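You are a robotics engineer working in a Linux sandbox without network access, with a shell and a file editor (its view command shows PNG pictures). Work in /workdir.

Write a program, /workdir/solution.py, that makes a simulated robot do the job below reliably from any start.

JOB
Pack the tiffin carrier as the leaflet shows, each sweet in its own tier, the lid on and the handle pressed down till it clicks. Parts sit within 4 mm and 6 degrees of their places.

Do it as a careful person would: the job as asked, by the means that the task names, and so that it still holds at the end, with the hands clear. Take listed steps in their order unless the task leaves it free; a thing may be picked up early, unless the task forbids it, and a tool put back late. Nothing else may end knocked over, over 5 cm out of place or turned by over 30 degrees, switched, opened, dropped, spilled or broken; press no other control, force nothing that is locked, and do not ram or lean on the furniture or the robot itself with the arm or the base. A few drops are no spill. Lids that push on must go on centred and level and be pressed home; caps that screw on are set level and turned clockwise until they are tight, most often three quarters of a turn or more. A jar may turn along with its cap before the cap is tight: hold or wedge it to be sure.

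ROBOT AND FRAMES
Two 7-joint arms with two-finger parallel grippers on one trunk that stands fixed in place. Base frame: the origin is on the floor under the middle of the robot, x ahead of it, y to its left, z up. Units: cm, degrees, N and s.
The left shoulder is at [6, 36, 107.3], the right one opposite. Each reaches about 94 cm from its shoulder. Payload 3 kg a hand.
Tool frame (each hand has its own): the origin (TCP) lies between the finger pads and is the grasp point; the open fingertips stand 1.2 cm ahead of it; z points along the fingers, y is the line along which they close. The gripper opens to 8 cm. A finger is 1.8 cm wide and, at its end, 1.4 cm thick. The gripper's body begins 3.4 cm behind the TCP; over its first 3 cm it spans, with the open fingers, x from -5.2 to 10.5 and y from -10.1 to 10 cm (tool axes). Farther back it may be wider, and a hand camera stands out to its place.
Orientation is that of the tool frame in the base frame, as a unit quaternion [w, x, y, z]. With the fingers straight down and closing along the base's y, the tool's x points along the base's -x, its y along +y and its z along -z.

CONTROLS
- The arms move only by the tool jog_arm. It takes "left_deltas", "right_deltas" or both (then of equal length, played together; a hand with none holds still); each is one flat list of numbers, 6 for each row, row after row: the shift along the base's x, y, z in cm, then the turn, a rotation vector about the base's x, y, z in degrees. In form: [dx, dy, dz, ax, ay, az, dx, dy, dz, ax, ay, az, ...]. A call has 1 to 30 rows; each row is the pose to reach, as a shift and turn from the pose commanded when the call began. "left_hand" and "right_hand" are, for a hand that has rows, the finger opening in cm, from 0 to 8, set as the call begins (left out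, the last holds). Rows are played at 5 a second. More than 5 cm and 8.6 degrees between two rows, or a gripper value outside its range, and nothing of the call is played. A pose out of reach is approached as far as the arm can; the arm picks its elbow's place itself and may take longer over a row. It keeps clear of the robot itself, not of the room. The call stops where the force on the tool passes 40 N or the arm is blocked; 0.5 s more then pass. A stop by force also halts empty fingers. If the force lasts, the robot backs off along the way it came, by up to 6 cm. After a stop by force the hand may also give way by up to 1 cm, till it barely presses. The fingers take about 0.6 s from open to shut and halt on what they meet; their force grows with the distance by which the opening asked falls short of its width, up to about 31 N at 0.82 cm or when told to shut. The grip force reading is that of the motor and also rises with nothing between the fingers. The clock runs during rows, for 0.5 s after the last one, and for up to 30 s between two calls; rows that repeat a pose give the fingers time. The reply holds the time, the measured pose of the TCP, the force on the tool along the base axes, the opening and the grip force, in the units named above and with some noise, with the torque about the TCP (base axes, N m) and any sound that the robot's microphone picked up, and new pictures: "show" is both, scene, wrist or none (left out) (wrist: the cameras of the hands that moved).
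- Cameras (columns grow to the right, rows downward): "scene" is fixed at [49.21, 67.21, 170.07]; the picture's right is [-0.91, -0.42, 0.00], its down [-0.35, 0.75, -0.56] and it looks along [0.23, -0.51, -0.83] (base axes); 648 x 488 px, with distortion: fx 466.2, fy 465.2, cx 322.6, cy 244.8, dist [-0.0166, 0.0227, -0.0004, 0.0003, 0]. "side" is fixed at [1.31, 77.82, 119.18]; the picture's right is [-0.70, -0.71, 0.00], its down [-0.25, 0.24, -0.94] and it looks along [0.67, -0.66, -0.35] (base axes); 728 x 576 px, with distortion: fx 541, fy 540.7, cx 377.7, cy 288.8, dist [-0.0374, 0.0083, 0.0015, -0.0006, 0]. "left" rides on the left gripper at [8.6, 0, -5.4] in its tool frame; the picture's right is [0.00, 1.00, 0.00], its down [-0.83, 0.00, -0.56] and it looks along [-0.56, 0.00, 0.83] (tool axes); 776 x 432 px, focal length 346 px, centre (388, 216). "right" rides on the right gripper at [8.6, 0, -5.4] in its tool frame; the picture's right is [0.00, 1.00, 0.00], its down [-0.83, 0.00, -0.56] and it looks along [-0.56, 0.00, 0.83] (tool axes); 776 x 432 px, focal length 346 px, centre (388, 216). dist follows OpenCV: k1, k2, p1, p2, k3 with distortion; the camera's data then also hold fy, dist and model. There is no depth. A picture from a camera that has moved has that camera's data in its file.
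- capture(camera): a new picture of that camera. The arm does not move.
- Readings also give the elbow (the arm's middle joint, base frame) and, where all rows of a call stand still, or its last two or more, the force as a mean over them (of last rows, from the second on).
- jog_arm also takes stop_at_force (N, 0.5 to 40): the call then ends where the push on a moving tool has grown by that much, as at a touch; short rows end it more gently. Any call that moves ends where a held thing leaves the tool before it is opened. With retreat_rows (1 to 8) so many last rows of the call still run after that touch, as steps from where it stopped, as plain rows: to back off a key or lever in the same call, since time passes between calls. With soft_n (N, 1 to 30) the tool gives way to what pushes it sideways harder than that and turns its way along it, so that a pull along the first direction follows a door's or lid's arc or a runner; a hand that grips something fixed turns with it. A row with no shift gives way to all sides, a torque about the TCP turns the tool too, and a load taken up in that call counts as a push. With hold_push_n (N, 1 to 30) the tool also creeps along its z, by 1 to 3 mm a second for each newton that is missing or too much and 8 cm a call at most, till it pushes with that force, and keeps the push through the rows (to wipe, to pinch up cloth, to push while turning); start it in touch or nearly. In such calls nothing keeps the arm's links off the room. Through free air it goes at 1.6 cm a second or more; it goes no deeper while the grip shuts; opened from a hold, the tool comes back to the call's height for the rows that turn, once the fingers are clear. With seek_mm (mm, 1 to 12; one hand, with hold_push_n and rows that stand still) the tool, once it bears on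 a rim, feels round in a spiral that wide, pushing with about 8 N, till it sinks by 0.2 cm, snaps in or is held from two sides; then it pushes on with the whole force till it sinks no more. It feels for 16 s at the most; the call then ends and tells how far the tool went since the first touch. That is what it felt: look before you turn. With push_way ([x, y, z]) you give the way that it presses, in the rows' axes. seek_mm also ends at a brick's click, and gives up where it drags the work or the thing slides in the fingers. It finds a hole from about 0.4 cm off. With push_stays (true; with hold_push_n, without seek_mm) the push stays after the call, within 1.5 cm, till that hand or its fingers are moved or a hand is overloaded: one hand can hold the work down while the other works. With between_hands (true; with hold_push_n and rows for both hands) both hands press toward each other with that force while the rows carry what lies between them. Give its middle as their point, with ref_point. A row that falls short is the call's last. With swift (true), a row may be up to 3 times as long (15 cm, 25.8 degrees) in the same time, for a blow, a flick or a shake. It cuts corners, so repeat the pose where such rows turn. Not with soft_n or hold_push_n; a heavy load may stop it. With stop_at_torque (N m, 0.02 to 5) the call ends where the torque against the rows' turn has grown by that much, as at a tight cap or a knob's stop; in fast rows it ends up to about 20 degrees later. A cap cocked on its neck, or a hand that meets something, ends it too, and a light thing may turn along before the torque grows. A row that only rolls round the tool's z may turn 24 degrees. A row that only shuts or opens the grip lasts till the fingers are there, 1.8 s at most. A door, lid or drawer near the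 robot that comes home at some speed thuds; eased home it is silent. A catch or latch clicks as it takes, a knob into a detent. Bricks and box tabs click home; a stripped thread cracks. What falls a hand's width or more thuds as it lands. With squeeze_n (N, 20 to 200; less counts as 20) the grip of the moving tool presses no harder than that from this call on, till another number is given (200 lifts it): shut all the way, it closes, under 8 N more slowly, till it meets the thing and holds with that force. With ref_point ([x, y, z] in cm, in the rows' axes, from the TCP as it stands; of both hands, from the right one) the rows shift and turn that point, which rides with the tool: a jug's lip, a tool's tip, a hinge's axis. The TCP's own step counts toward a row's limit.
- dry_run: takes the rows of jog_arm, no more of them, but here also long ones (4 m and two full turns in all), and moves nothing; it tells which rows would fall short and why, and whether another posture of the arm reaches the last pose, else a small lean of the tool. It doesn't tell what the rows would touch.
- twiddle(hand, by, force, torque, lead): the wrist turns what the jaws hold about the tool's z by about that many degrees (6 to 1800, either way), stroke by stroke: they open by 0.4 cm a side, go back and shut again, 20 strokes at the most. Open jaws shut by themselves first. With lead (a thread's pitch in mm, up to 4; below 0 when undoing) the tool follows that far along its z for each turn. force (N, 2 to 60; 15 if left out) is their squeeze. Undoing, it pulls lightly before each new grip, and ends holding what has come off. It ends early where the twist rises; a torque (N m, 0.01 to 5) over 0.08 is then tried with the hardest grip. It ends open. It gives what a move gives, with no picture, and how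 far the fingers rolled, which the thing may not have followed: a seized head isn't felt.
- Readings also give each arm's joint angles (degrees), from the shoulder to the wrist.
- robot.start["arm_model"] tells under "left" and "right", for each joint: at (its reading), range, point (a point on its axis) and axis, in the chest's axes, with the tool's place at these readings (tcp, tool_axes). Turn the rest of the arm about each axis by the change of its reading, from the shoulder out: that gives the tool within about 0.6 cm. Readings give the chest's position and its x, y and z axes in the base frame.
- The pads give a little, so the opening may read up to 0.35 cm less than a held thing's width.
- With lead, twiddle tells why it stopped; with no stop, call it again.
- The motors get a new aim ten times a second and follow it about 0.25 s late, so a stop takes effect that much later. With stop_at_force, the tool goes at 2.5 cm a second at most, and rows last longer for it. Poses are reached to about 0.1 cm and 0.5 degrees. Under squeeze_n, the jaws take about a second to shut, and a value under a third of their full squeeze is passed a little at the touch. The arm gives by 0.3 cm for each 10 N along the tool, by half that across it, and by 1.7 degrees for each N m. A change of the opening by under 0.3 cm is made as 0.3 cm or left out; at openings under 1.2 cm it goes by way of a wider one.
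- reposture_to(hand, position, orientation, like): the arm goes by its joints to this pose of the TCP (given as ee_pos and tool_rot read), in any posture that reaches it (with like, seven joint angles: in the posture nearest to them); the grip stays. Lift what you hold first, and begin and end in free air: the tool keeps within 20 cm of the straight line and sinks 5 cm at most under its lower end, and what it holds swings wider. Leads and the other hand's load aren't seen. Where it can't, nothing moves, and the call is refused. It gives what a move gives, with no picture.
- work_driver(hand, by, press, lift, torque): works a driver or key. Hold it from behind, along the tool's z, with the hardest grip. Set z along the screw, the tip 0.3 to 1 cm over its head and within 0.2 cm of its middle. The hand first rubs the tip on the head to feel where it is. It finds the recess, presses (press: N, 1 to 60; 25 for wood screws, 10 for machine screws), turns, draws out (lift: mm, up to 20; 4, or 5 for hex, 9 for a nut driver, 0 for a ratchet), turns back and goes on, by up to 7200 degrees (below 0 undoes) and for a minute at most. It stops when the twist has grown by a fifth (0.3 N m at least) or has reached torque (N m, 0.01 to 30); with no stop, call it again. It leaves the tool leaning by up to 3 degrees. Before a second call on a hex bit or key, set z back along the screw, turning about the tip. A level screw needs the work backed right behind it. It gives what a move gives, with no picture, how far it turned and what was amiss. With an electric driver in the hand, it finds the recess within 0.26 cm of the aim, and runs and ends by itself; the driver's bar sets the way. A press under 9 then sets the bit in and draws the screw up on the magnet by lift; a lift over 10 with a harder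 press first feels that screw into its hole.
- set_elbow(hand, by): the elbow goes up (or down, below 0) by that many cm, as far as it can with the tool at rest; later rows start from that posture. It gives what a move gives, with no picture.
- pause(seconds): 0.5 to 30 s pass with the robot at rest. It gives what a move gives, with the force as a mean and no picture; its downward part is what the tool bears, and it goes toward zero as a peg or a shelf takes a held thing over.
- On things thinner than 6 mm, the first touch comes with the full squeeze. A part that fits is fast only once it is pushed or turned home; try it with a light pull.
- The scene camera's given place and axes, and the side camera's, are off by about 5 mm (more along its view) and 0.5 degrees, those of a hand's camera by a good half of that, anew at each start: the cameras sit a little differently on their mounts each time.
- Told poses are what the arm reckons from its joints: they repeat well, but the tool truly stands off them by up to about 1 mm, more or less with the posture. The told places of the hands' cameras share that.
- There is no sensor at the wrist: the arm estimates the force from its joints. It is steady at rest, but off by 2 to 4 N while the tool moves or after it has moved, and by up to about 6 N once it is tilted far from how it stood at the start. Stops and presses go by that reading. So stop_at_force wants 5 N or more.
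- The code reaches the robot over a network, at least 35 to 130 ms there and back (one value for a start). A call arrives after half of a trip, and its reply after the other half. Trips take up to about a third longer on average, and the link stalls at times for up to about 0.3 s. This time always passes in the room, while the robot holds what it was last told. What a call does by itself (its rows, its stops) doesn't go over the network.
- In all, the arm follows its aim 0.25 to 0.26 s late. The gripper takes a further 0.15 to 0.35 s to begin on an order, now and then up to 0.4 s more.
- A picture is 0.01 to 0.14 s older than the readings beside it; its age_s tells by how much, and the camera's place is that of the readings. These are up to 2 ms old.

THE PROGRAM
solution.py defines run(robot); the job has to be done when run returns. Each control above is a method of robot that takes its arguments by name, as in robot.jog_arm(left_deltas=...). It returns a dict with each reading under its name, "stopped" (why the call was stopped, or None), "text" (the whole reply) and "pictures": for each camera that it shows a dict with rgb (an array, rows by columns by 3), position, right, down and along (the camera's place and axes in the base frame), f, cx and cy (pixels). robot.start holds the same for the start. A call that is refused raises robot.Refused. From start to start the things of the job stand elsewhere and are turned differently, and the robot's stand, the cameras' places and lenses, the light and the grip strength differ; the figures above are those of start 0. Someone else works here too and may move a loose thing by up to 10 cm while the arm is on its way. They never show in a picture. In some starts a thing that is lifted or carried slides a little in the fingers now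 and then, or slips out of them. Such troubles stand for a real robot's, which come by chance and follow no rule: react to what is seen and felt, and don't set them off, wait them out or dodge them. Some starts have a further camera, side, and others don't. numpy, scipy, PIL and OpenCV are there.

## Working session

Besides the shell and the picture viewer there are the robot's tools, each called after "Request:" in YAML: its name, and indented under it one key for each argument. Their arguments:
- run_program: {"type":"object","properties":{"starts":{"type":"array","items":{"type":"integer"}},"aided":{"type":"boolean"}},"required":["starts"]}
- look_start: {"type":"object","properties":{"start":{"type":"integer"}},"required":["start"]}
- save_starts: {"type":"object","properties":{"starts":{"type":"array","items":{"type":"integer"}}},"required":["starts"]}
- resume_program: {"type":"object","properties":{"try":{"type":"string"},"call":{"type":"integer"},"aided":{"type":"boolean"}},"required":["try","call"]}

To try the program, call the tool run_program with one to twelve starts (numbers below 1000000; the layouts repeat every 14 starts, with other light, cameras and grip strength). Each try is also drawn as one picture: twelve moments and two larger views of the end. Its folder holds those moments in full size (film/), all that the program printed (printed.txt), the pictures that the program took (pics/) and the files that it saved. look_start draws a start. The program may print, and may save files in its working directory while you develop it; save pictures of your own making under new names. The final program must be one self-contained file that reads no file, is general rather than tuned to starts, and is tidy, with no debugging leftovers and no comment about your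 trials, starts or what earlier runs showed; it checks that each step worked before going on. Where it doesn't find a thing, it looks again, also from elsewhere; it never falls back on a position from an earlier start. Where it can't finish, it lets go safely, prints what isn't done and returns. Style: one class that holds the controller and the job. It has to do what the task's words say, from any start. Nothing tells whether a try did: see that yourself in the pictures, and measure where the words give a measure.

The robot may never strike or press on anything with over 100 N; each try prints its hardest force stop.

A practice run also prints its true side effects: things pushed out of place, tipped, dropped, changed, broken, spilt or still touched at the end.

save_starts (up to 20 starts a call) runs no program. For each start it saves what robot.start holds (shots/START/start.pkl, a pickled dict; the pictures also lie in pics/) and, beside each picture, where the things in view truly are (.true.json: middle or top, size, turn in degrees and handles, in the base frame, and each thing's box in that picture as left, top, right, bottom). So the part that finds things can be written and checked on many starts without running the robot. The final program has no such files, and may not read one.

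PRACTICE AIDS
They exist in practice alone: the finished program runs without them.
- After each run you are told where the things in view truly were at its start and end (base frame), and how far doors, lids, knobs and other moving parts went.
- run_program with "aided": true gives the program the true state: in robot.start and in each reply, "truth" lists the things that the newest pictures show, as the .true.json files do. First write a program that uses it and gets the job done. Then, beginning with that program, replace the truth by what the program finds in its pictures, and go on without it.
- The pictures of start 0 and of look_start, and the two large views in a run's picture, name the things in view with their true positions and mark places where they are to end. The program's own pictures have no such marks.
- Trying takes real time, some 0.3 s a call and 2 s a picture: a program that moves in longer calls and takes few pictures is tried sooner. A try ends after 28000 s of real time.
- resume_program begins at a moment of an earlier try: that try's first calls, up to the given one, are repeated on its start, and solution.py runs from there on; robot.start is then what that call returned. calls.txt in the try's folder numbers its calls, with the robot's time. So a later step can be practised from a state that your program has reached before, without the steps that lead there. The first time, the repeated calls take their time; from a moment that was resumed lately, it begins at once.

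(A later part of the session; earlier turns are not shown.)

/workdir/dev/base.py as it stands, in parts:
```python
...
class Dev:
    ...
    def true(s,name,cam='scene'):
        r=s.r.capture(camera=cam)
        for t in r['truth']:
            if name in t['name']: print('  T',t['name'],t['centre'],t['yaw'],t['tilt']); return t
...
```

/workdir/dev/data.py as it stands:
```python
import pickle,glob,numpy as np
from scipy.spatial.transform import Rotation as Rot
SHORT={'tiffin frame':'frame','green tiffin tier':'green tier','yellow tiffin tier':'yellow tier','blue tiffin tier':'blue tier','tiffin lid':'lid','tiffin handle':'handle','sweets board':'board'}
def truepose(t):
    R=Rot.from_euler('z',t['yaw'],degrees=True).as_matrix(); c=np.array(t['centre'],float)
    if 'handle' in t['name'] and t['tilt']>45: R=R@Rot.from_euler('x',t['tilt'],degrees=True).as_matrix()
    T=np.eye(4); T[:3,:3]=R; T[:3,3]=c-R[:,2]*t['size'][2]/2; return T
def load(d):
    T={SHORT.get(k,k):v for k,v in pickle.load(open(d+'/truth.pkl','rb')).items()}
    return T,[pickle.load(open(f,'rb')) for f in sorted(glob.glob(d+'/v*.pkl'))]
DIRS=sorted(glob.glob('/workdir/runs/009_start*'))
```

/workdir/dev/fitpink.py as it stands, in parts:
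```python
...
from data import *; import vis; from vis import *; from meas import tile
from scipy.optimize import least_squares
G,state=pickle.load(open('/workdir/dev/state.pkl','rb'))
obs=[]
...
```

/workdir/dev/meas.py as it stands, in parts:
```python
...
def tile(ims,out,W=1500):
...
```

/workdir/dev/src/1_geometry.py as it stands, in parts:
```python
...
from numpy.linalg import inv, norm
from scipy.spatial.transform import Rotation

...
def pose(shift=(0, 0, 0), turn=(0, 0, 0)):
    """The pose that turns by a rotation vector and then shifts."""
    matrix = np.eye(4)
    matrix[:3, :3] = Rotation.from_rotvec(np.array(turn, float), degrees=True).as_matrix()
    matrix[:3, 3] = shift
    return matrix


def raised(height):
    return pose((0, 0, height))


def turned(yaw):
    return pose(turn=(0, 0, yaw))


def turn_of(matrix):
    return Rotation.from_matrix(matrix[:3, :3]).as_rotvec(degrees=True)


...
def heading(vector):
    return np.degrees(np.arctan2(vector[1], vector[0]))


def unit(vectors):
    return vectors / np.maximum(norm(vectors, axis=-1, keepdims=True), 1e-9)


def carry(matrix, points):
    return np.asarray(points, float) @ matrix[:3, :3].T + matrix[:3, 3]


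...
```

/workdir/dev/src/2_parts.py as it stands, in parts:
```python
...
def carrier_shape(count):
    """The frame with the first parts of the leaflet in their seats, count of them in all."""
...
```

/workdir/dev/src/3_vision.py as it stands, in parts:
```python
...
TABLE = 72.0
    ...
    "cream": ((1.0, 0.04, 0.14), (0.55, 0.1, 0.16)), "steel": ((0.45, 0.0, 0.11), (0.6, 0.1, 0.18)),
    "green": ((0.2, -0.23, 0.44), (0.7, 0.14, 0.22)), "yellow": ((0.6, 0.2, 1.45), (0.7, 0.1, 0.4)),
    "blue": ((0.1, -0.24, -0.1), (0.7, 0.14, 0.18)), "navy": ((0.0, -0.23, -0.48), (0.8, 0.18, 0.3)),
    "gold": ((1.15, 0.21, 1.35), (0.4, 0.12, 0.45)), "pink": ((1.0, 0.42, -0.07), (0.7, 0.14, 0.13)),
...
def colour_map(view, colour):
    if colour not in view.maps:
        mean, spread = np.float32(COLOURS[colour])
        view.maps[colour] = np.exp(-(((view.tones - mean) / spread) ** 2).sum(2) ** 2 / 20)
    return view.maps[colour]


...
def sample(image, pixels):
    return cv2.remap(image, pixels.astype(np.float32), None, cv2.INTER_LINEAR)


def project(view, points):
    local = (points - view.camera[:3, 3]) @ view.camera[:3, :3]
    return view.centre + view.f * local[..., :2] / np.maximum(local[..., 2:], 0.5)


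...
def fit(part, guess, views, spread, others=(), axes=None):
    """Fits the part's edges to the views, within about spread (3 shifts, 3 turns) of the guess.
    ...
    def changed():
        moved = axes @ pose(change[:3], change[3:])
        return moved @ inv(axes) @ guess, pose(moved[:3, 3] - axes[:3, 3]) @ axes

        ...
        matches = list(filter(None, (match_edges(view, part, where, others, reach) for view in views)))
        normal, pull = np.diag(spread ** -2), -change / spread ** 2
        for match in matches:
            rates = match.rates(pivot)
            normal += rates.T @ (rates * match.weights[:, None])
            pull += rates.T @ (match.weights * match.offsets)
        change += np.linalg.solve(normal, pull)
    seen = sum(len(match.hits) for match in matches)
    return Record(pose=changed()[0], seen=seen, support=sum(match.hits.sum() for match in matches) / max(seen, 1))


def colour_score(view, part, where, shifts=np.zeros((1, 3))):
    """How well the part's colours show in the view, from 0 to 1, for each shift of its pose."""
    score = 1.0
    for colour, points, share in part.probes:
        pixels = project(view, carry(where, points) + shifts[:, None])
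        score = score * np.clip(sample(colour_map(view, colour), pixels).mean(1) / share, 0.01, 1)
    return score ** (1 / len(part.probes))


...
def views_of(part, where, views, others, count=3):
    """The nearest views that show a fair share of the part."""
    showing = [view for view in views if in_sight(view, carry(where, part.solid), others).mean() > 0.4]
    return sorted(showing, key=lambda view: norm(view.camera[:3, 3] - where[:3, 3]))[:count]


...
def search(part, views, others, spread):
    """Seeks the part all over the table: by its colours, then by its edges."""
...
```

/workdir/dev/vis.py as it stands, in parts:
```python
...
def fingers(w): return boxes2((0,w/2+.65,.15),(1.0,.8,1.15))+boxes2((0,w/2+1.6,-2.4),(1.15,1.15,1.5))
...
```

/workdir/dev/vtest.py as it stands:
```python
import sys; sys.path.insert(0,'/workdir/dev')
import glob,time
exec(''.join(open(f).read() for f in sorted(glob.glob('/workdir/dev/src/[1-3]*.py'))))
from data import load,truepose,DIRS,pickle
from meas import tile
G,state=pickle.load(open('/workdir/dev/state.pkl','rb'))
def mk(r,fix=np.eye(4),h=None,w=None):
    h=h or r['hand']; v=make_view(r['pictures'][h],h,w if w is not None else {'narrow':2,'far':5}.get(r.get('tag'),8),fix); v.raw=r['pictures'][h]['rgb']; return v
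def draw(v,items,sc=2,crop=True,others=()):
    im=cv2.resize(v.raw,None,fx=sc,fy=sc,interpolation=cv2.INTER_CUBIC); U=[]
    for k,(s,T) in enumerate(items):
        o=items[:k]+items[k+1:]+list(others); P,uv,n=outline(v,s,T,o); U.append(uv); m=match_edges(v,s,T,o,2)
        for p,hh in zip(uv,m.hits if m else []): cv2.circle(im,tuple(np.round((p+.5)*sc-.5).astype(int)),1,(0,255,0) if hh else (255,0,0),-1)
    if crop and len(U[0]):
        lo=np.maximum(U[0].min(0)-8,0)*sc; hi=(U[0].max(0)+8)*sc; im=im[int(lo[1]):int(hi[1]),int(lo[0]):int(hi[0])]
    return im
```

View /tmp/m.png

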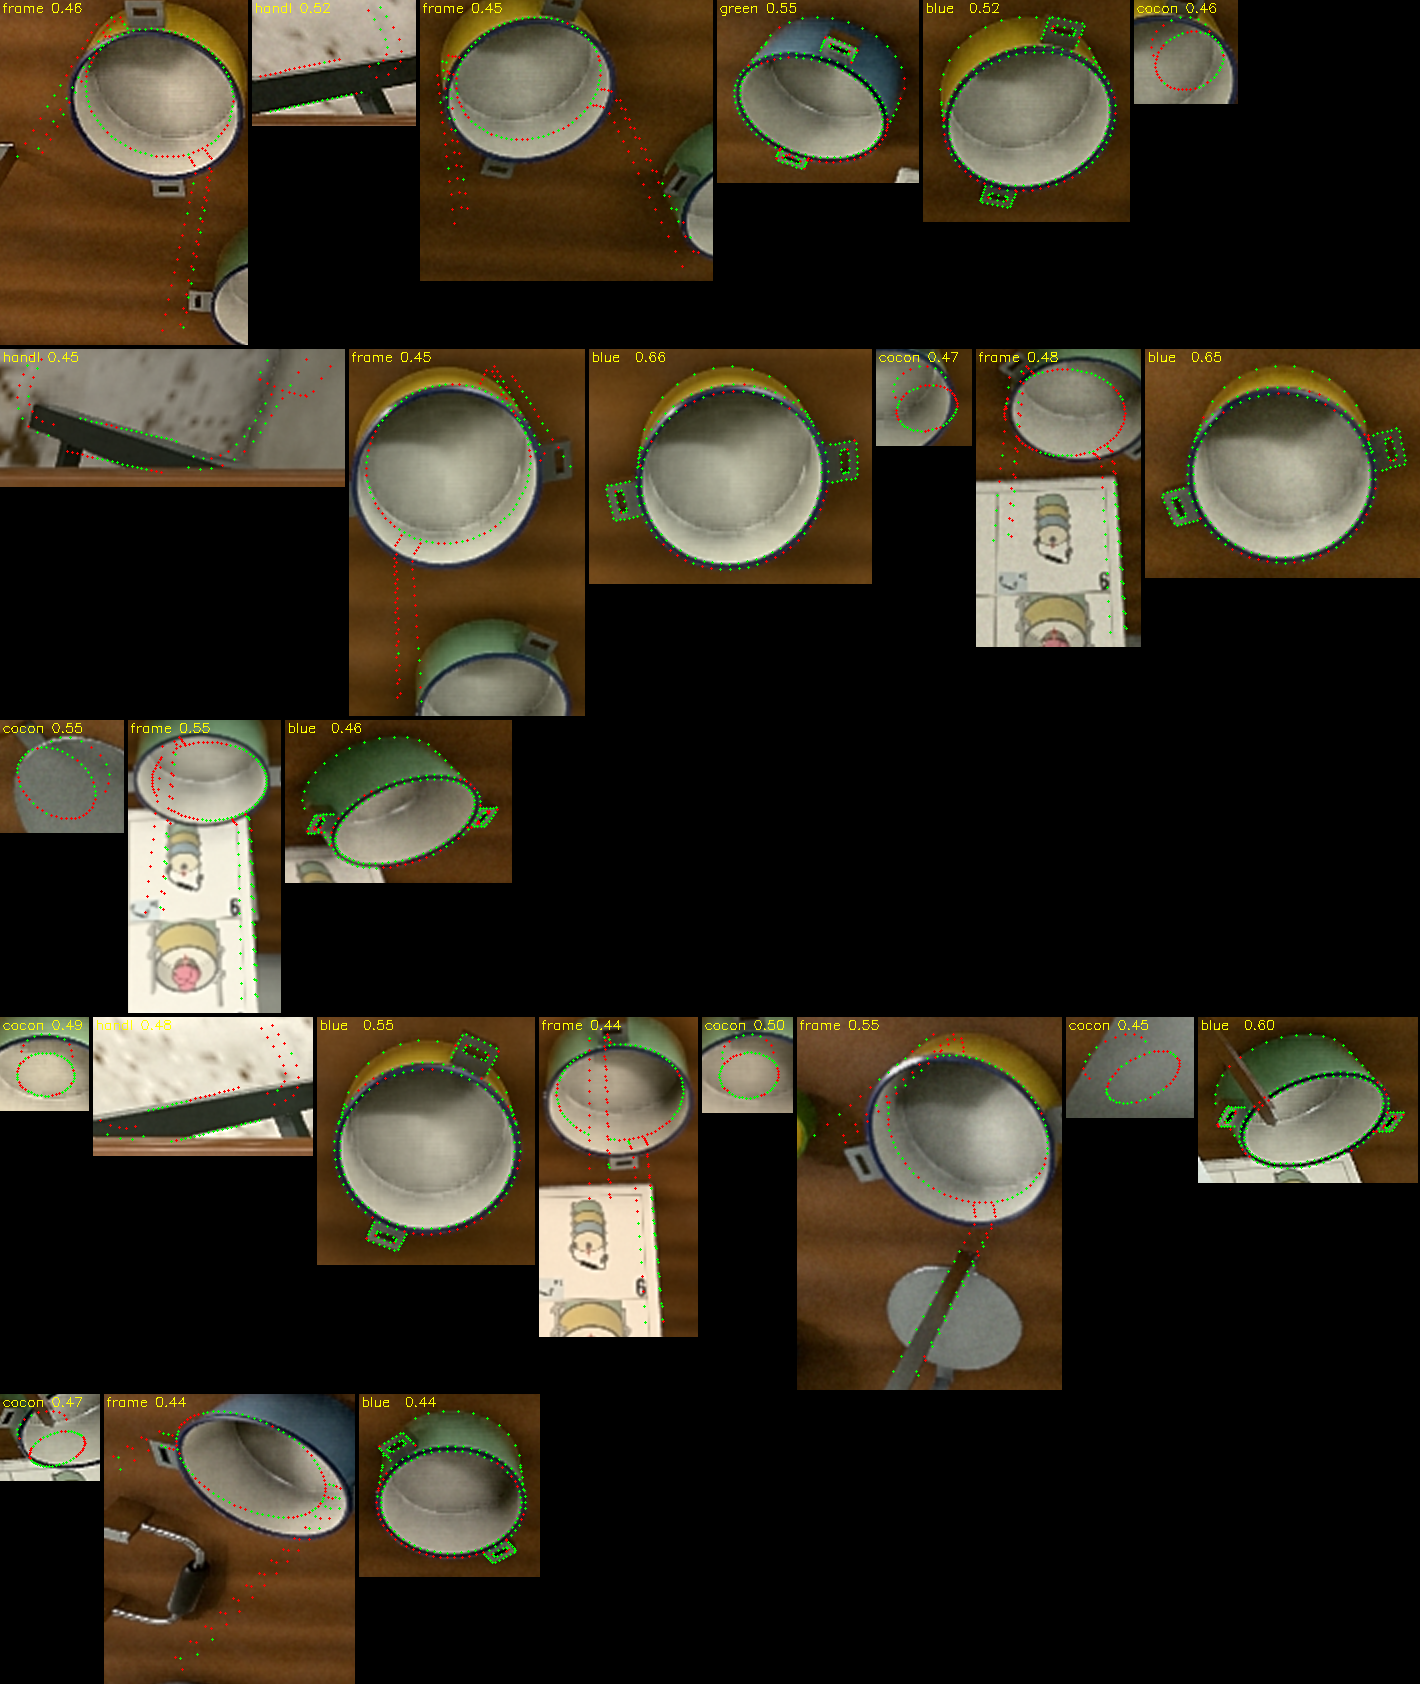

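```bash
cd /workdir/dev; python3 - <<'E'
p='src/3_vision.py'; s=open(p).read()
s=s.replace('"green": ((0.2, -0.23, 0.44), (0.7, 0.14, 0.22))','"green": ((0.2, -0.24, 0.46), (0.8, 0.12, 0.18))')
s=s.replace('"blue": ((0.1, -0.24, -0.1), (0.7, 0.14, 0.18))','"blue": ((0.1, -0.25, -0.1), (0.8, 0.1, 0.15))')
s=s.replace('return score ** (1 / len(part.probes))','return score ** 0.7')
s=s.replace('''    return Record(pose=changed()[0], seen=seen, support=sum(match.hits.sum() for match in matches) / max(seen, 1))''',
'''    support = sum(match.hits.sum() for match in matches) / max(seen, 1)
    return Record(pose=changed()[0], covariance=inv(normal), seen=seen, support=support)''')
s+='''

def calibrate(views, standing):
    """The corrections of the two cameras' mounts with which all views agree on the standing parts.

    standing: (part, pose) of parts that rest on the table top.
    """
    sightings = []
    for index, (part, where) in enumerate(standing):
        others = standing[:index] + standing[index + 1:]
        for view in views_of(part, where, views, others, len(views)):
            found = fit(part, where, [view], (0.8, 0.8, 0.5, 1, 1, 3), others)
            if found.support > 0.6:
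                covariance = found.covariance + np.diag([0.05] * 3 + [0.1] * 3) ** 2
                sightings.append((index, view, found.pose, np.linalg.cholesky(inv(covariance)).T))

    def mounts(x):
        return {"left": pose(x[:3], x[3:6]), "right": pose(x[6:9], x[9:12])}

    def misfit(x):
        errors, corrections = [x[:12] / 0.3], mounts(x)
        for index, view, seen, weight in sightings:
            part, where = standing[index]
            dx, dy, yaw = x[12 + 3 * index:15 + 3 * index]
            placed = pose((where[0, 3] + dx, where[1, 3] + dy, TABLE + part.rest[2, 3]), (0, 0, heading(where[:, 0]) + yaw))
            placed[:3, :3] = placed[:3, :3] @ part.rest[:3, :3]
            placed = view.camera @ inv(corrections[view.hand]) @ inv(view.camera) @ placed
            errors.append(weight @ np.r_[placed[:3, 3] - seen[:3, 3], turn_of(placed @ inv(seen))])
        return np.concatenate(errors)

    return mounts(least_squares(misfit, np.zeros(12 + 3 * len(standing)), loss="soft_l1", f_scale=1.5, max_nfev=25).x)
'''
open(p,'w').write(s)
p='src/1_geometry.py'; s=open(p).read()
s=s.replace('from scipy.spatial','from scipy.optimize import least_squares\nfrom scipy.spatial')
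open(p,'w').write(s)
E
cat > t3.py <<'E'
from vtest import *
import vtest
SO=['lid','yellow tier','green tier','blue tier','cotton cake','palm cake','coconut custard','frame','handle']
for d in DIRS[int(sys.argv[1])::2]:
    T,V=load(d); views=[mk(r) for r in V[:int(sys.argv[2])]]; t=time.time(); out=[]; W={}
    for n in SO:
        vtest.DEBUG=D=[]; U=truepose(T[n])
        f=search(SHAPES[n],views,[(SHAPES[m],w) for m,w in W.items()],(.8,.8,.5 if n in SWEETS else .3,3 if n in SWEETS else .5,3 if n in SWEETS else .5,8 if n=='handle' else 3))
        c=[0,0,2.5]; ok=lambda g:norm(carry(g.pose,c)-carry(U,c))<1.5
        false=max([g for g in D if not ok(g)],default=Record(sure=0),key=lambda g:g.sure); W[n]=f.pose
        yaw=(heading(f.pose[:,0])-heading(U[:,0])+90)%180-90 if n not in SWEETS+['lid'] and f.sure else 0
        out.append('%s %.2f/%.2f%s%s'%(n[:4],f.sure,false.sure,'' if f.sure and ok(f) else ' BAD',' yaw%.0f'%yaw if abs(yaw)>3 else ''))
    t1=time.time()
    vs=[mk(r) for r in V if r['tag'] in('survey','yellow-tiffin-tier','blue-tiffin-tier')]
    fx=calibrate(vs,[(SHAPES[n],w) for n,w in W.items() if n not in SWEETS])
    print(d[-2:],' '.join(out),'%.0fs %.0fs'%(t1-t,time.time()-t1),flush=True)
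    print('    ',*[np.round(np.r_[e[:3,3],turn_of(e)],2) for e in (inv(state[d][0][h])@fx[h] for h in fx)])
E
export OMP_NUM_THREADS=1; python3 t3.py 0 2 > /tmp/a & python3 t3.py 1 2 > /tmp/b; wait; cat /tmp/a /tmp/b
```

```text
14 lid 1.00/0.18 yell 0.92/0.25 gree 0.74/0.14 blue 0.63/0.09 cott 1.00/0.00 palm 0.95/0.22 coco 0.93/0.30 fram 0.89/0.41 hand 0.82/0.52 5s 2s
     [-0.02  0.02 -0.02  0.02  0.02 -0.04] [-0.04 -0.    0.01 -0.    0.07  0.02]
16 lid 0.99/0.06 yell 0.86/0.22 gree 0.85/0.14 blue 0.77/0.15 cott 0.97/0.00 palm 0.96/0.29 coco 1.00/0.36 fram 0.88/0.28 hand 0.88/0.35 5s 2s
     [-0.01 -0.01 -0.02 -0.02  0.01  0.06] [-0.01  0.02  0.01  0.06 -0.01  0.15]
18 lid 0.98/0.10 yell 0.82/0.21 gree 0.67/0.20 blue 0.69/0.00 cott 1.00/0.00 palm 0.89/0.00 coco 0.97/0.39 fram 0.83/0.45 hand 0.84/0.47 5s 2s
     [-0.01  0.03  0.    0.07 -0.   -0.06] [ 0.03 -0.08 -0.02 -0.16 -0.03  0.  ]
22 lid 0.98/0.27 yell 0.86/0.17 gree 0.80/0.21 blue 0.80/0.00 cott 1.00/0.00 palm 0.93/0.15 coco 0.97/0.33 fram 0.86/0.34 hand 0.88/0.33 4s 2s
     [-0.   -0.02  0.01 -0.03 -0.01  0.07] [-0.03  0.05 -0.02  0.08  0.06 -0.05]
24 lid 0.99/0.10 yell 0.88/0.25 gree 0.73/0.17 blue 0.76/0.11 cott 0.93/0.00 palm 0.91/0.20 coco 0.98/0.55 fram 0.92/0.61 hand 0.96/0.40 5s 2s
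     [-0.03  0.04 -0.02  0.05  0.06 -0.06] [ 0.05  0.02  0.05  0.    0.   -0.01]
26 lid 0.99/0.16 yell 0.93/0.11 gree 0.84/0.18 blue 0.69/0.00 cott 0.97/0.00 palm 0.88/0.16 coco 0.60/0.31 fram 0.94/0.69 hand 0.80/0.32 5s 2s
     [-0.02  0.03 -0.    0.05  0.03 -0.02] [ 0.03 -0.   -0.01 -0.04 -0.02 -0.01]
15 lid 0.99/0.17 yell 0.87/0.27 gree 0.76/0.15 blue 0.80/0.12 cott 1.00/0.00 palm 0.76/0.18 coco 1.00/0.40 fram 0.85/0.31 hand 0.88/0.49 5s 2s
     [-0.02 -0.02  0.   -0.05  0.06  0.03] [-0.01  0.07  0.01  0.13  0.03  0.1 ]
17 lid 0.96/0.15 yell 0.82/0.27 gree 0.72/0.14 blue 0.70/0.00 cott 1.00/0.00 palm 0.84/0.16 coco 1.00/0.29 fram 0.86/0.40 hand 0.91/0.36 5s 2s
     [-0.04  0.02  0.    0.03  0.07  0.04] [-0.02  0.02 -0.    0.03  0.06 -0.06]
19 lid 0.96/0.16 yell 0.90/0.10 gree 0.82/0.17 blue 0.78/0.09 cott 0.90/0.00 palm 0.97/0.34 coco 0.89/0.47 fram 0.92/0.43 hand 0.83/0.37 4s 2s
     [-0.01 -0.01  0.04 -0.02  0.02  0.03] [-0.02 -0.02  0.   -0.04  0.1  -0.01]
23 lid 0.99/0.20 yell 0.94/0.16 gree 0.67/0.20 blue 0.80/0.15 cott 0.97/0.00 palm 0.97/0.37 coco 0.98/0.45 fram 0.87/0.28 hand 0.85/0.20 4s 2s
     [-0.03  0.02 -0.    0.04  0.05 -0.09] [-0.01 -0.02 -0.01 -0.06  0.   -0.01]
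25 lid 0.99/0.12 yell 0.79/0.14 gree 0.84/0.18 blue 0.83/0.12 cott 1.00/0.00 palm 0.80/0.21 coco 0.98/0.36 fram 0.89/0.37 hand 0.86/0.36 5s 2s
     [-0.02  0.02  0.    0.03  0.02  0.  ] [-0.01  0.08 -0.01  0.12  0.03  0.01]
27 lid 0.98/0.08 yell 0.90/0.28 gree 0.68/0.25 blue 0.85/0.20 cott 1.00/0.00 palm 0.89/0.16 coco 0.98/0.40 fram 0.89/0.41 hand 0.89/0.36 4s 2s
     [-0.01 -0.01 -0.01 -0.02  0.02  0.05] [ 0.08  0.06 -0.04  0.09 -0.15 -0.04]
```

```bash
cd /workdir; python3 - <<'E'
import sys; sys.path.insert(0,'dev')
import pickle,cv2,numpy as np,glob
from meas import tile
ims=[]
for f in ['runs/005_start0/seated2.pkl','runs/005_start0/ho3.pkl','runs/005_start0/done.pkl']:
    try: r=pickle.load(open(f,'rb'))
    except Exception as e: print(e); continue
    ims.append(list(r['pictures'].values())[0]['rgb'])
s=pickle.load(open('shots/0/start.pkl','rb')); ims.append(s['pictures']['side']['rgb'])
tile(ims,'/tmp/m.png',1500)
for h in('left','right'):
    m=s['arm_model'][h]
    print(h,m if len(str(m))<1500 else str(m)[:1500])
E
```

```text
left {'at': [31.55, -14.34, 9.4, 135.12, 2.7, 59.05, 39.27], 'range': [[-164.0, 164.0], [-99.0, 99.0], [-164.0, 164.0], [6.0, 174.0], [-164.0, 164.0], [-33.0, 179.0], [-209.0, 119.0]], 'point': [[6.0, 36.0, 0.0], [6.0, 36.0, 0.0], [-0.67, 40.09, 30.62], [5.35, 34.82, 32.63], [33.88, 10.99, 19.96], [33.88, 10.99, 19.96], [40.69, 5.42, 9.26]], 'axis': [[0.0, 0.0, -1.0], [0.5232, 0.8522, 0.0], [0.211, -0.1295, -0.9689], [0.651, 0.758, 0.0404], [-0.664, 0.5429, 0.5141], [0.633, 0.7742, 0.0], [-0.0001, 0.0001, 1.0]], 'slides': [False, False, False, False, False, False, False], 'tcp': [40.7, 5.42, -0.74], 'tool_axes': [[-1.0, 0.0, -0.0001], [0.0, 1.0, -0.0001], [0.0001, -0.0001, -1.0]]}
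right {'at': [-0.31, -13.29, 1.2, 145.65, 0.4, 47.62, 0.59], 'range': [[-164.0, 164.0], [-99.0, 99.0], [-164.0, 164.0], [6.0, 174.0], [-164.0, 164.0], [-33.0, 179.0], [-209.0, 119.0]], 'point': [[6.0, -36.0, 0.0], [6.0, -36.0, 0.0], [-1.27, -35.96, 30.75], [6.76, -35.83, 32.65], [40.69, -35.42, 12.87], [40.69, -35.42, 12.87], [49.5, -35.32, 2.17]], 'axis': [[0.0, 0.0, 1.0], [0.0053, 1.0, 0.0], [-0.2299, 0.0012, 0.9732], [-0.015, 0.9999, -0.0048], [0.7389, 0.0078, -0.6738], [-0.0102, 1.0, 0.0004], [0.0003, 0.0004, -1.0]], 'slides': [False, False, False, False, False, False, False], 'tcp': [49.5, -35.32, -7.83], 'tool_axes': [[-1.0, 0.0001, -0.0003], [0.0001, 1.0, 0.0004], [0.0003, 0.0004, -1.0]]}
```

View /tmp/m.png

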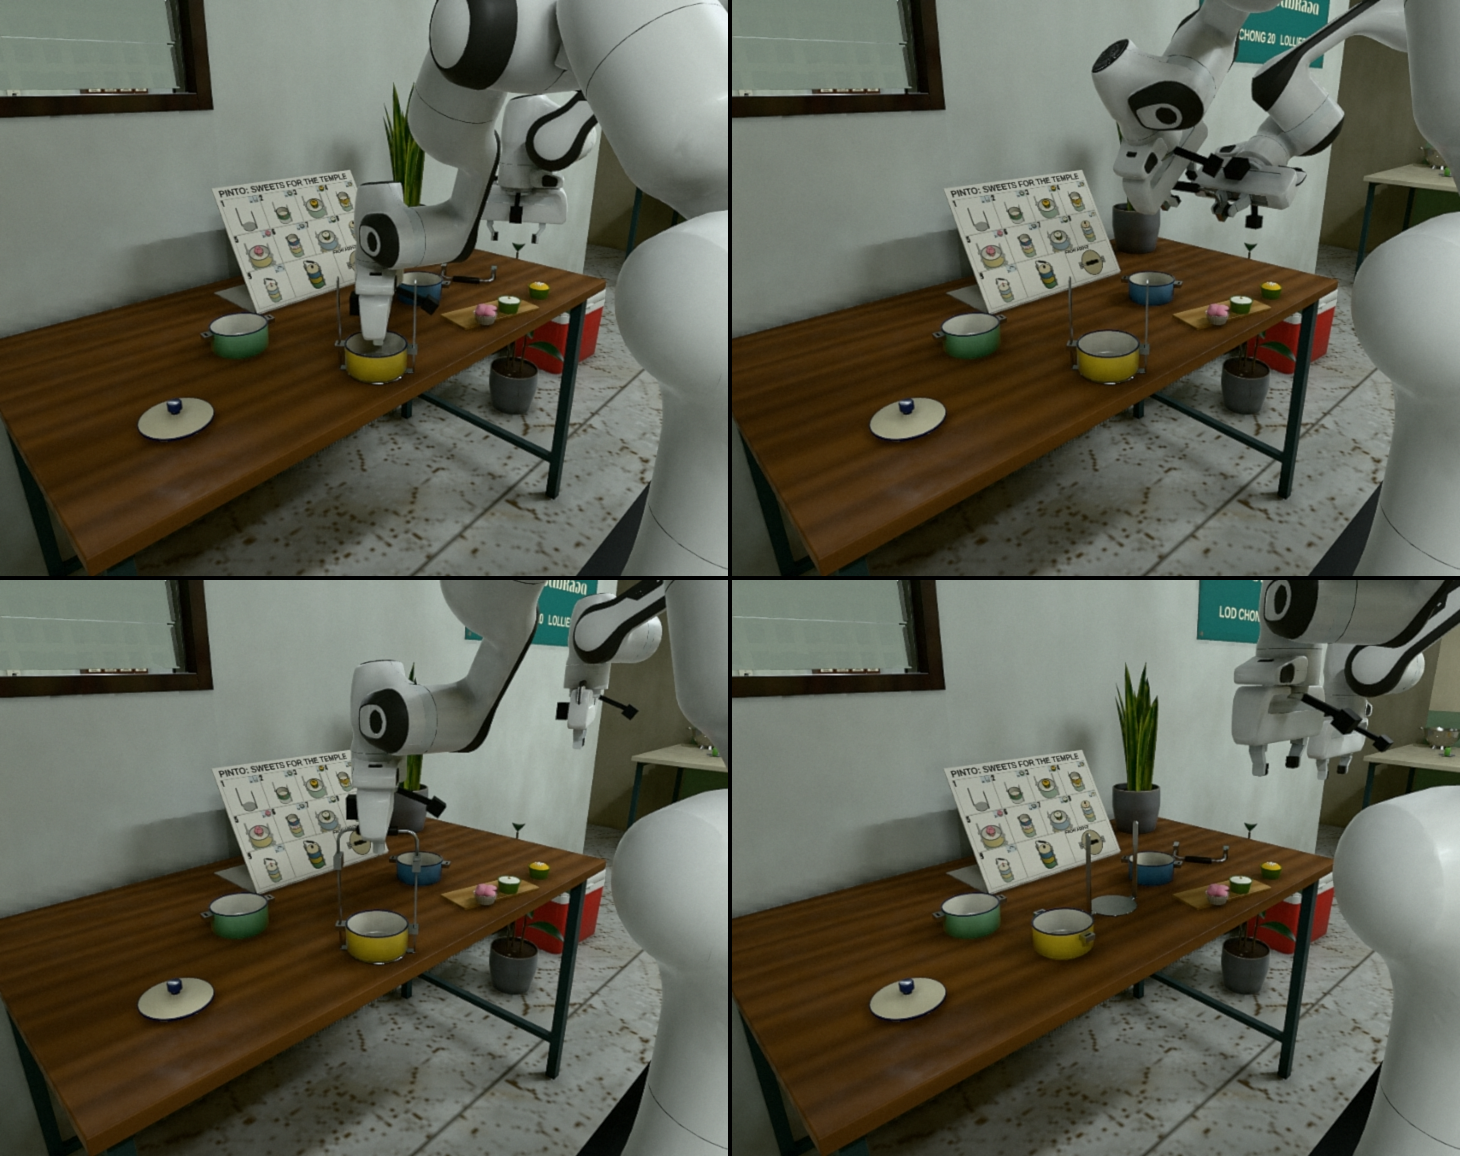

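```bash
cd /workdir/dev; cat > src/4_plan.py <<'E'


# ------------------------------------------------------------------------------ planning
# A world maps the names of the things that stand on the table to their shapes and poses.

SIDES = {"left": 1, "right": -1}
TRANSIT = TABLE + 26  # a height of the TCP at which hand and load pass over the carrier
LEANS = (0, 10, -10, 20, -20, 30, -30, 40, -40)
OFFER = pose(turn=(49, 0, 180)) 


def shoulder(hand):
    return np.array([6, 36 * SIDES[hand], 107.3])


def down(point, yaw=0.0, lean=0.0):
    """A tool pose with the fingers down, leaning about the line along which they close."""
    return pose(point, (0, 0, yaw)) @ pose(turn=(0, 180 + lean, 0))


def levelled(where, height=0.0):
    """The pose stood upright about the point at that height on its axis."""
    return pose(carry(where, (0, 0, height)), (0, 0, heading(where[:, 0]))) @ raised(-height)


def grips(name):
    """The ways to take a part: what each costs, the tool's pose on the part, and the opening."""
    if name == "frame":
        ways = [(0, (x, 0, 15.5), yaw, 3) for x in (6.6, -6.6) for yaw in (90, -90)]
    elif name == "handle":
        ways = [(0, (x, 5.4, 2.2), yaw, 4) for x in (6.6, -6.6) for yaw in (90, -90)]
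        ways += [(0.5, (x, 0, 1.8), yaw, 4) for x in (0, 2.2, -2.2) for yaw in (0, 180)]
    elif name.endswith("tier"):
        ways = [(abs(angle % 180 - 90) / 20, carry(turned(angle), (5.35, 0, 4)), angle + quarter, 3)
                for angle in range(0, 360, 15) if 30 <= angle % 180 <= 150 for quarter in (90, -90)]
    else:
        point, opening = ((0, 0, 3.35), 4.5) if name == "lid" else ((0, 0, 2.9), 6.6)
        ways = [(0, point, yaw, opening) for yaw in np.arange(7.5, 360, 15)]
    return [Record(cost=cost + abs(lean) / 15, pose=inv(SHAPES[name].rest) @ down(point, yaw, lean),
                   opening=opening, yaw=yaw, lean=lean) for cost, point, yaw, opening in ways for lean in LEANS]


GRIPS = {name: grips(name) for name in ORDER}


def posture(hand, tool):
    """The reach to spare, the wrist's roll from mid range, and points along wrist and forearm."""
    base, z = shoulder(hand), tool[:3, 2]
    wrist, elbow = tool[:3, 3] - 20.7 * z, base
    for _ in range(2):
        back = unit(elbow - wrist - z * ((elbow - wrist) @ z))
        joint = wrist + 8.8 * back
        span = norm(joint - base)
        if elbow is base:
            spare = 71.9 - span
        out, along = (joint - base) / span, span / 2 - 238 / span
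        elbow = base + along * out + np.sqrt(max(32.7 ** 2 - along ** 2, 0)) * unit((0, 0, 1) - out * out[2])
    across = tool[:3, :3] @ np.array([back @ tool[:3, 1], -back @ tool[:3, 0], 0])
    roll = heading((back @ tool[:3, 0], back @ tool[:3, 1])) + 45 * SIDES[hand]
    inner = joint - 7 * SIDES[hand] * across
    return spare, (roll + 180) % 360 - 180, np.array([wrist, joint, inner, inner + 10 * unit(elbow - joint)])


def strain(hand, tool):
    """What it costs the arm to hold a pose: infinite beyond its reach or its wrist's range."""
    spare, roll, _ = posture(hand, tool)
    if spare < 0.7 or abs(roll) > 152:
        return np.inf
    return 0.7 * max(3 - spare, 0) + (roll / 150) ** 4


def hand_blocks(hand, opening):
    """The hand as boxes (centre, half size, rounding) in the tool frame; the first four are fingers."""
    y = opening / 2
    return np.array([(0, y + 0.72, 0.25, 0.9, 0.72, 0.95, 0), (0, -y - 0.72, 0.25, 0.9, 0.72, 0.95, 0),
                     (0, y + 1.3, -2.05, 1.05, 1.3, 1.35, 0), (0, -y - 1.3, -2.05, 1.05, 1.3, 1.35, 0),
                     (0, 0, -6.85, 3.1, 10.1, 3.45, 0), (-4.1, 0, -6.2, 1.1, 1.6, 1.8, 0),
                     (6.8, 0, -7, 3.7, 1.4, 3, 0), (0, 0, -20, 0, 0, 6, 4.5),
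                     (3.9, 3.9 * SIDES[hand], -13.8, 0, 0, 0, 3)])


def clearance(hand, tool, opening, foreign, own):
    """The gap that hand and arm leave to the table, its far side and the given points.

    The fingers are free to touch the own points.
    """
    blocks, points = hand_blocks(hand, opening), np.r_[foreign, own]
    local = carry(inv(tool), points)
    near = np.flatnonzero(norm(local + (0, 0, 10), axis=1) < 22)
    gaps = norm(np.maximum(abs(local[near, None] - blocks[:, :3]) - blocks[:, 3:6], 0), axis=2) - blocks[:, 6]
    gaps[near >= len(foreign), :4] = np.inf
    corners = carry(tool, blocks[:7, None, :3] + blocks[:7, None, 3:6] * CORNERS)
    heights = corners[..., 2] - TABLE
    tall = points[points[:, 2] > TABLE + 8]
    arm = norm(tall[:, None] - posture(hand, tool)[2], axis=2) - 6.5
    return min(gaps.min(initial=9), arm.min(initial=9), 5 * heights[:4].min(), heights[4:].min() - 0.8,
               (97 + 0.5 * heights - corners[..., 0]).min())


def crowding(gap):
    return max(2.5 - gap, 0) if gap > 0.5 else np.inf


def cloud(world, *left_out):
    return np.vstack([np.zeros((0, 3))] + [carry(where, part.solid) for name, (part, where) in world.items()
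                                           if name not in left_out])


def at_height(tool, height):
    """The pose raised to that height, if it is lower."""
    return raised(max(height - tool[2, 3], 0)) @ tool


def grasp_pose(name, where):
    return levelled(where, 2.4) if name in SWEETS else where


def pick_cost(world, name, hand, grip):
    part, where = world[name]
    tool = grasp_pose(name, where) @ grip.pose
    foreign, own = cloud(world, name), carry(where, part.solid)
    return crowding(min(clearance(hand, tool @ raised(back), grip.opening, foreign, own) for back in (0, -5)))


def place_cost(world, name, hand, tool, opening, onto=None):
    cost = max(strain(hand, tool), strain(hand, at_height(tool, TRANSIT)))
    if cost < np.inf:
        own = cloud({onto: world[onto]} if onto else {})
        cost += crowding(clearance(hand, tool, opening, cloud(world, name, onto), own))
    return cost


def plan_move(world, name, goals, ways, hands=SIDES, onto=None):
    """The cheapest hand, grip and goal to bring a part to one of the goals (cost, pose), or None."""
    where = grasp_pose(name, world[name][1])
    picks = [(grip.cost + strain(hand, where @ grip.pose), hand, grip) for hand in hands for grip in ways]
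    best, known = Record(cost=np.inf), {}
    for cost, hand, grip in sorted(picks, key=lambda pick: pick[0]):
        if cost + min(known.values(), default=0) >= best.cost:
            break
        cost += pick_cost(world, name, hand, grip)
        for extra, goal in goals:
            if cost + extra >= best.cost:
                continue
            tool = goal @ grip.pose
            key = hand, (tool.round(2) + 0).tobytes()
            if key not in known:
                known[key] = extra + place_cost(world, name, hand, tool, grip.opening, onto)
            if cost + known[key] < best.cost:
                best = Record(cost=cost + known[key], hand=hand, grip=grip, goal=goal)
    return best if best.cost < np.inf else None


def turns_of(name):
    """The turns about its axis that leave a part the same."""
    return [turned(yaw) for yaw in range(0, 360, 15 if name in SWEETS or name == "lid" else 180)]


HANDLE_GRIP = down((0, 0, 6.6))


def plan_packing(world, name):
    """The move that takes a part to its seat; for the handle, to where the left hand takes it over."""
    if name != "handle":
        goals = [(0, world["frame"][1] @ raised(SEATS[name]) @ turn) for turn in turns_of(name)]
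        return plan_move(world, name, goals, [way for way in GRIPS[name] if name not in SWEETS or not way.lean],
                         onto="frame")
    offers = [pose((68, y, TABLE + z)) @ OFFER for y in (-12, -4, 4, 12) for z in (14, 20, 27)]
    goals = [(offer[2, 3] / 10 - 8 + place_cost(world, name, "left", offer @ HANDLE_GRIP, 5)
              + crowding(norm(cloud(world, name)[:, None] - carry(offer, SHAPES[name].solid), axis=2).min() - 2), offer)
             for offer in offers]
    return plan_move(world, name, goals, [way for way in GRIPS[name] if way.yaw == -90 and abs(way.lean) <= 10], ["right"])


def free_spots(world, name, bare, hands):
    """Bare places for a part, well within reach of the hands and apart from each other, best first."""
    radius = 7.3 if name not in SWEETS else 2.6
    room = cv2.distanceTransform(np.uint8(bare > 0.3), cv2.DIST_L2, 5) - radius
    spots, others = GRID[room > 0.5], cloud(world, name)
    gaps = cKDTree(others[:, :2]).query(spots[:, :2])[0] - radius
    costs = np.where(gaps > 1, 0.4 * np.maximum(8 - gaps, 0), np.inf) + 0.5 * np.maximum(3 - room[room > 0.5], 0)
    for hand, (comfort, weight) in hands.items():
        costs += np.minimum(0.6 * np.maximum(norm((spots - shoulder(hand))[:, :2], axis=1) - comfort, 0), weight)
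    if name != "frame":
        costs += 0.4 * np.maximum(24 - norm((spots - world["frame"][1][:3, 3])[:, :2], axis=1), 0)
    costs += 0.02 * norm((spots - world[name][1][:3, 3])[:, :2], axis=1)
    found = []
    while len(found) < 8 and costs.min(initial=np.inf) < np.inf:
        found.append((costs.min(), spots[costs.argmin()]))
        costs[norm(spots - found[-1][1], axis=1) < 5] = np.inf
    return found


def plan_staging(world, name, bare):
    """The move that brings a part to a free place from which it can be packed."""
    finishers = ["right"] if name == "handle" else [
        hand for hand in SIDES if posture(hand, down(world["frame"][1][:3, 3] + (0, 0, 3.5)))[0] > 1]
    goals = [(cost, pose(spot, (0, 0, yaw)) @ SHAPES[name].rest)
             for hand in finishers for cost, spot in free_spots(world, name, bare, {hand: (72, 99)})[:4]
             for yaw in range(0, 360, 30)]
    return plan_move(world, name, sorted(goals, key=lambda goal: goal[0]), GRIPS[name])


def outlook(world, first):
    """What packing the parts from the first on would cost, with the things standing as they do."""
    world, total = dict(world), 0
    for count in range(first, len(ORDER)):
        name = ORDER[count]
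        world["frame"] = carrier_shape(count), world["frame"][1]
        if name in world:
            plan = plan_packing(world, name)
            if plan:
                total += plan.cost
            else:
                where = grasp_pose(name, world[name][1])
                can_lift = any(strain(hand, where @ grip.pose) < np.inf and pick_cost(world, name, hand, grip) < np.inf
                               for grip in GRIPS[name] for hand in SIDES)
                total += 10 if can_lift else 100
            del world[name]
    return total


def plan_site(world, count, bare):
    """The move that stands the carrier where the rest is best packed, or None if it stands there."""
    part, where = world["frame"]
    within = posture("left", down(where[:3, 3] + (0, 0, 3.5)))[0] > 1.5
    lowest, best = outlook(world, count) - 4 if within else np.inf, None
    for cost, spot in free_spots(world, "frame", bare, {"left": (75, 99), "right": (76, 5)}):
        if cost > 20 or lowest < 16 and best:
            break
        plan = plan_move(world, "frame", [(abs(yaw % 180 - 90) / 60, pose(spot, (0, 0, yaw))) for yaw in range(0, 360, 30)],
                         GRIPS["frame"])
        total = plan.cost + outlook({**world, "frame": (part, plan.goal)}, count) if plan else np.inf
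        if total < lowest:
            lowest, best = total, plan
    return best
E
python3 - <<'E'
p='src/1_geometry.py'; s=open(p).read()
s=s.replace('from scipy.spatial.transform','from scipy.spatial import cKDTree\nfrom scipy.spatial.transform')
open(p,'w').write(s)
E
sed -i 's/\[1-3\]/[1-4]/' vtest.py
cat > t4.py <<'E'
from vtest import *
print(np.round(OFFER,2))
for h,t in(('left',down((40.72,5.42,106.57))),('right',down((49.5,-35.3,99.5),30))): print(posture(h,t))
ims=[]
for d in DIRS:
    T,V=load(d); views=[mk(r,state[d][0][r['hand']]) for r in V[:2]]
    w=np.max([sample(colour_map(v,'wood'),project(v,GRID)) for v in views],0); b=np.max([sample(colour_map(v,'board'),project(v,GRID)) for v in views],0)
    ims.append(cv2.resize(np.uint8(255*np.dstack([b,w,w>.3]))[::-1,::-1],None,fx=3,fy=3,interpolation=0))
tile(ims,'/tmp/m.png',1500)
E
python3 t4.py
```

```text
[[-0.86  0.11  0.51  0.  ]
 [-0.11 -0.99  0.03  0.  ]
 [ 0.51 -0.03  0.86  0.  ]
 [ 0.    0.    0.    1.  ]]
(np.float64(29.443429283272593), np.float64(86.3723204400302), array([[ 40.72      ,   5.42      , 127.27      ],
       [ 34.11621194,  11.23635481, 127.27      ],
       [ 38.74285781,  16.48936804, 127.27      ],
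       [ 31.64285736,  22.74276705, 130.5080541 ]]))
(np.float64(34.87445638508991), np.float64(-15.921921477638818), array([[ 49.5       , -35.3       , 120.2       ],
       [ 40.70113916, -35.44159086, 120.2       ],
       [ 40.81376826, -42.44068471, 120.2       ],
       [ 32.17477506, -42.57970299, 125.23472644]]))
```

View /tmp/m.png

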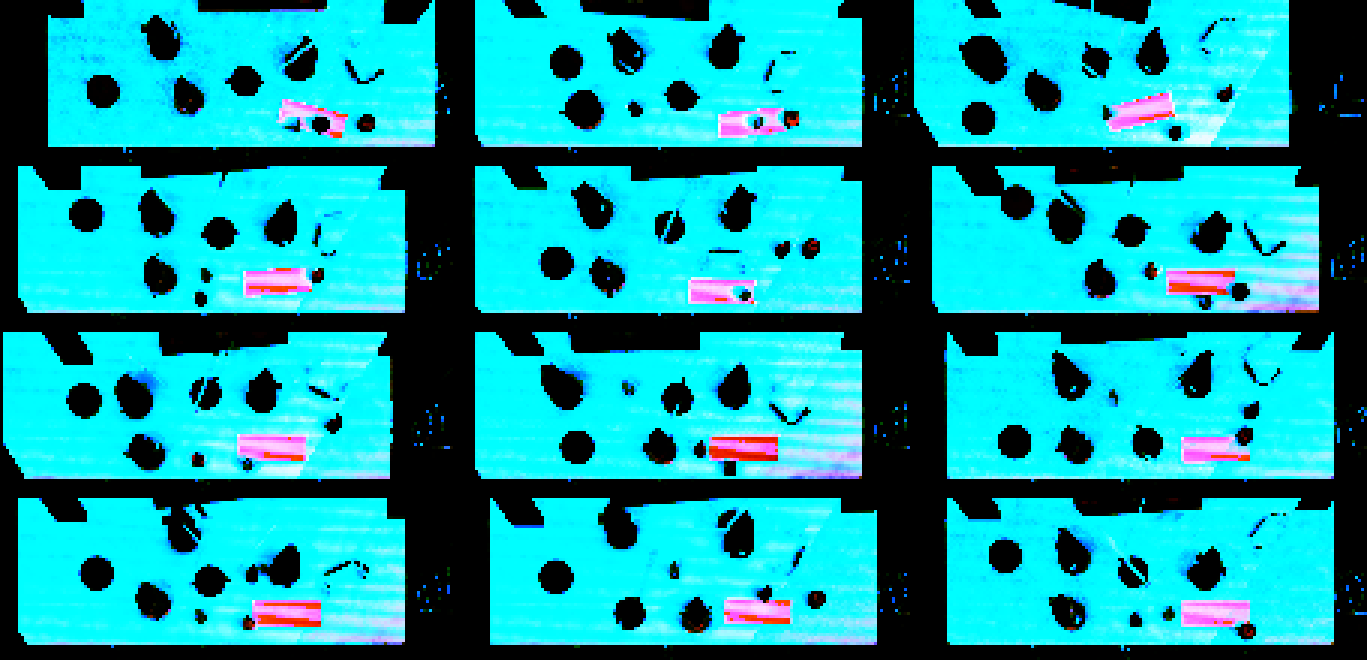

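```bash
cd /workdir/dev; python3 - <<'E'
p='src/4_plan.py'; s=open(p).read()
s=s.replace('OFFER = pose(turn=(49, 0, 180)) ','OFFER = turned(180) @ pose(turn=(41, 0, 0))  # the handle as the right hand holds it out to the left')
s=s.replace('inner = joint - 7 *','inner = joint + 7 *')
s=s.replace('''    room = cv2.distanceTransform(np.uint8(bare > 0.3), cv2.DIST_L2, 5) - radius''','''    under = norm((GRID - world[name][1][:3, 3])[..., :2], axis=2) < radius * (name not in SWEETS)
    room = cv2.distanceTransform(np.uint8(bare | under), cv2.DIST_L2, 5) - radius''')
open(p,'w').write(s)
E
cat > t5.py <<'E'
from vtest import *
import json
from data import SHORT
def layout(i):
    T={}
    for f in glob.glob(f'/workdir/shots/{i}/pics/*.true.json'):
        j=json.load(open(f))
        for t in (j if isinstance(j,list) else j.get('things',j)): T[SHORT.get(t['name'],t['name'])]=t
    B=truepose(T['board']); q=abs(carry(inv(B),GRID))
    bare=~((q[...,0]<11.5)&(q[...,1]<4.7))&(GRID[...,0]>54.5)&(GRID[...,0]<97)&(GRID[...,1]>-50)&(GRID[...,1]<75)
    return {n:(SHAPES[n],truepose(T[n])) for n in ORDER},bare
def sim(W,bare):
    out=[]; t=time.time()
    p=plan_site(W,1,bare)
    if p: W['frame']=(W['frame'][0],p.goal); out.append('F%s(%d,%d,%d)l%d'%(p.hand[0],*p.goal[:2,3],heading(p.goal[:,0])%180,p.grip.lean))
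    else: out.append('Fstay')
    t1=time.time()-t
    for k,n in enumerate(ORDER):
        if not k: continue
        W['frame']=(carrier_shape(k),W['frame'][1]); s=n[:3]+' '
        for tries in range(3):
            p=plan_packing(W,n)
            if p: s+='%s%.0f%s'%(p.hand[0],p.cost,'l%d'%p.grip.lean if p.grip.lean else ''); break
            p=plan_staging(W,n,bare)
            if not p: s+='FAIL'; break
            W[n]=(W[n][0],p.goal); s+='S%s(%d,%d)>'%(p.hand[0],*p.goal[:2,3])
        else: s+='LOOP'
        out.append(s); del W[n]
    return ' '.join(out)+' %.0f/%.0fs'%(t1,time.time()-t)
if __name__=='__main__':
  for i in range(int(sys.argv[1]),14,2): print(i,sim(*layout(i)),flush=True)
E
export OMP_NUM_THREADS=1; python3 t5.py 0 > /tmp/a & python3 t5.py 1 > /tmp/b; wait; cat /tmp/a /tmp/b
```

```text
0 Fl(68,8,89)l0 gre Sl(78,36)>Sl(78,36)>Sl(78,36)>LOOP pal r1 yel l0 cot l1 blu r1 coc r1 lid l0 han r2 3/3s
2 Fstay gre Sl(75,55)>Sl(75,55)>l0 pal Sr(59,-13)>Sr(59,-13)>Sr(59,-13)>LOOP yel l0 cot l1 blu l4l-20 coc Sr(60,-5)>l1 lid l0 han r4l-10 2/3s
4 Fl(62,16,89)l0 gre Sl(62,67)>Sl(62,67)>Sl(62,67)>LOOP pal r1 yel l0 cot r1 blu r6l-20 coc r1 lid l0 han r1 2/2s
6 Fl(63,66,89)l0 gre l2 pal FAIL yel l0 cot l1 blu Sr(66,22)>l0 coc l1 lid l0 han r2 2/2s
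8 Fl(70,14,89)l0 gre l0 pal l2 yel l0 cot FAIL blu r1 coc FAIL lid l0 han r2l10 2/2s
10 Fl(64,13,89)l0 gre Sl(78,40)>l1 pal r1 yel l0 cot l1 blu r3l10 coc r1 lid l0 han Sr(74,-40)>r2 2/3s
12 Fstay gre Sl(62,67)>Sl(62,67)>Sl(62,67)>LOOP pal FAIL yel l0 cot l1 blu Sr(71,6)>l0 coc Sr(69,2)>l1 lid l0 han Sr(80,-28)>Sr(80,-28)>Sr(80,-28)>LOOP 3/4s
1 Fl(68,8,89)l0 gre Sl(68,64)>Sl(68,64)>Sl(68,64)>LOOP pal r1 yel l0 cot l1 blu r5l-20 coc l1 lid l0 han r2 2/3s
3 Fl(62,66,89)l0 gre l2 pal FAIL yel l0 cot l1 blu FAIL coc l1 lid l2l-20 han r1 2/3s
5 Fl(68,63,89)l0 gre l1 pal Sr(68,7)>l1 yel l0 cot l1 blu Sr(73,11)>l0 coc Sr(61,7)>Sr(61,7)>Sr(61,7)>LOOP lid l4l30 han r1 2/3s
7 Fl(72,42,89)l0 gre l2 pal l1 yel l0 cot l1 blu FAIL coc Sr(65,4)>Sr(65,4)>Sr(65,4)>LOOP lid l1l-10 han r4l10 2/2s
9 Fl(64,65,89)l0 gre l1 pal FAIL yel Sr(65,17)>Sr(65,17)>Sr(65,17)>LOOP cot l2 blu Sr(68,12)>l0 coc Sr(60,7)>Sr(60,7)>Sr(60,7)>LOOP lid l0 han r1 2/3s
11 Fl(63,66,89)l0 gre Sl(76,20)>Sl(76,20)>Sl(76,20)>LOOP pal l1 yel l0 cot l1 blu Sr(65,15)>l0 coc l3 lid l0 han r1 3/3s
13 Fl(73,8,89)l0 gre l1 pal FAIL yel l0 cot FAIL blu r0 coc l3 lid l1l-10 han r3l-10 2/2s
```

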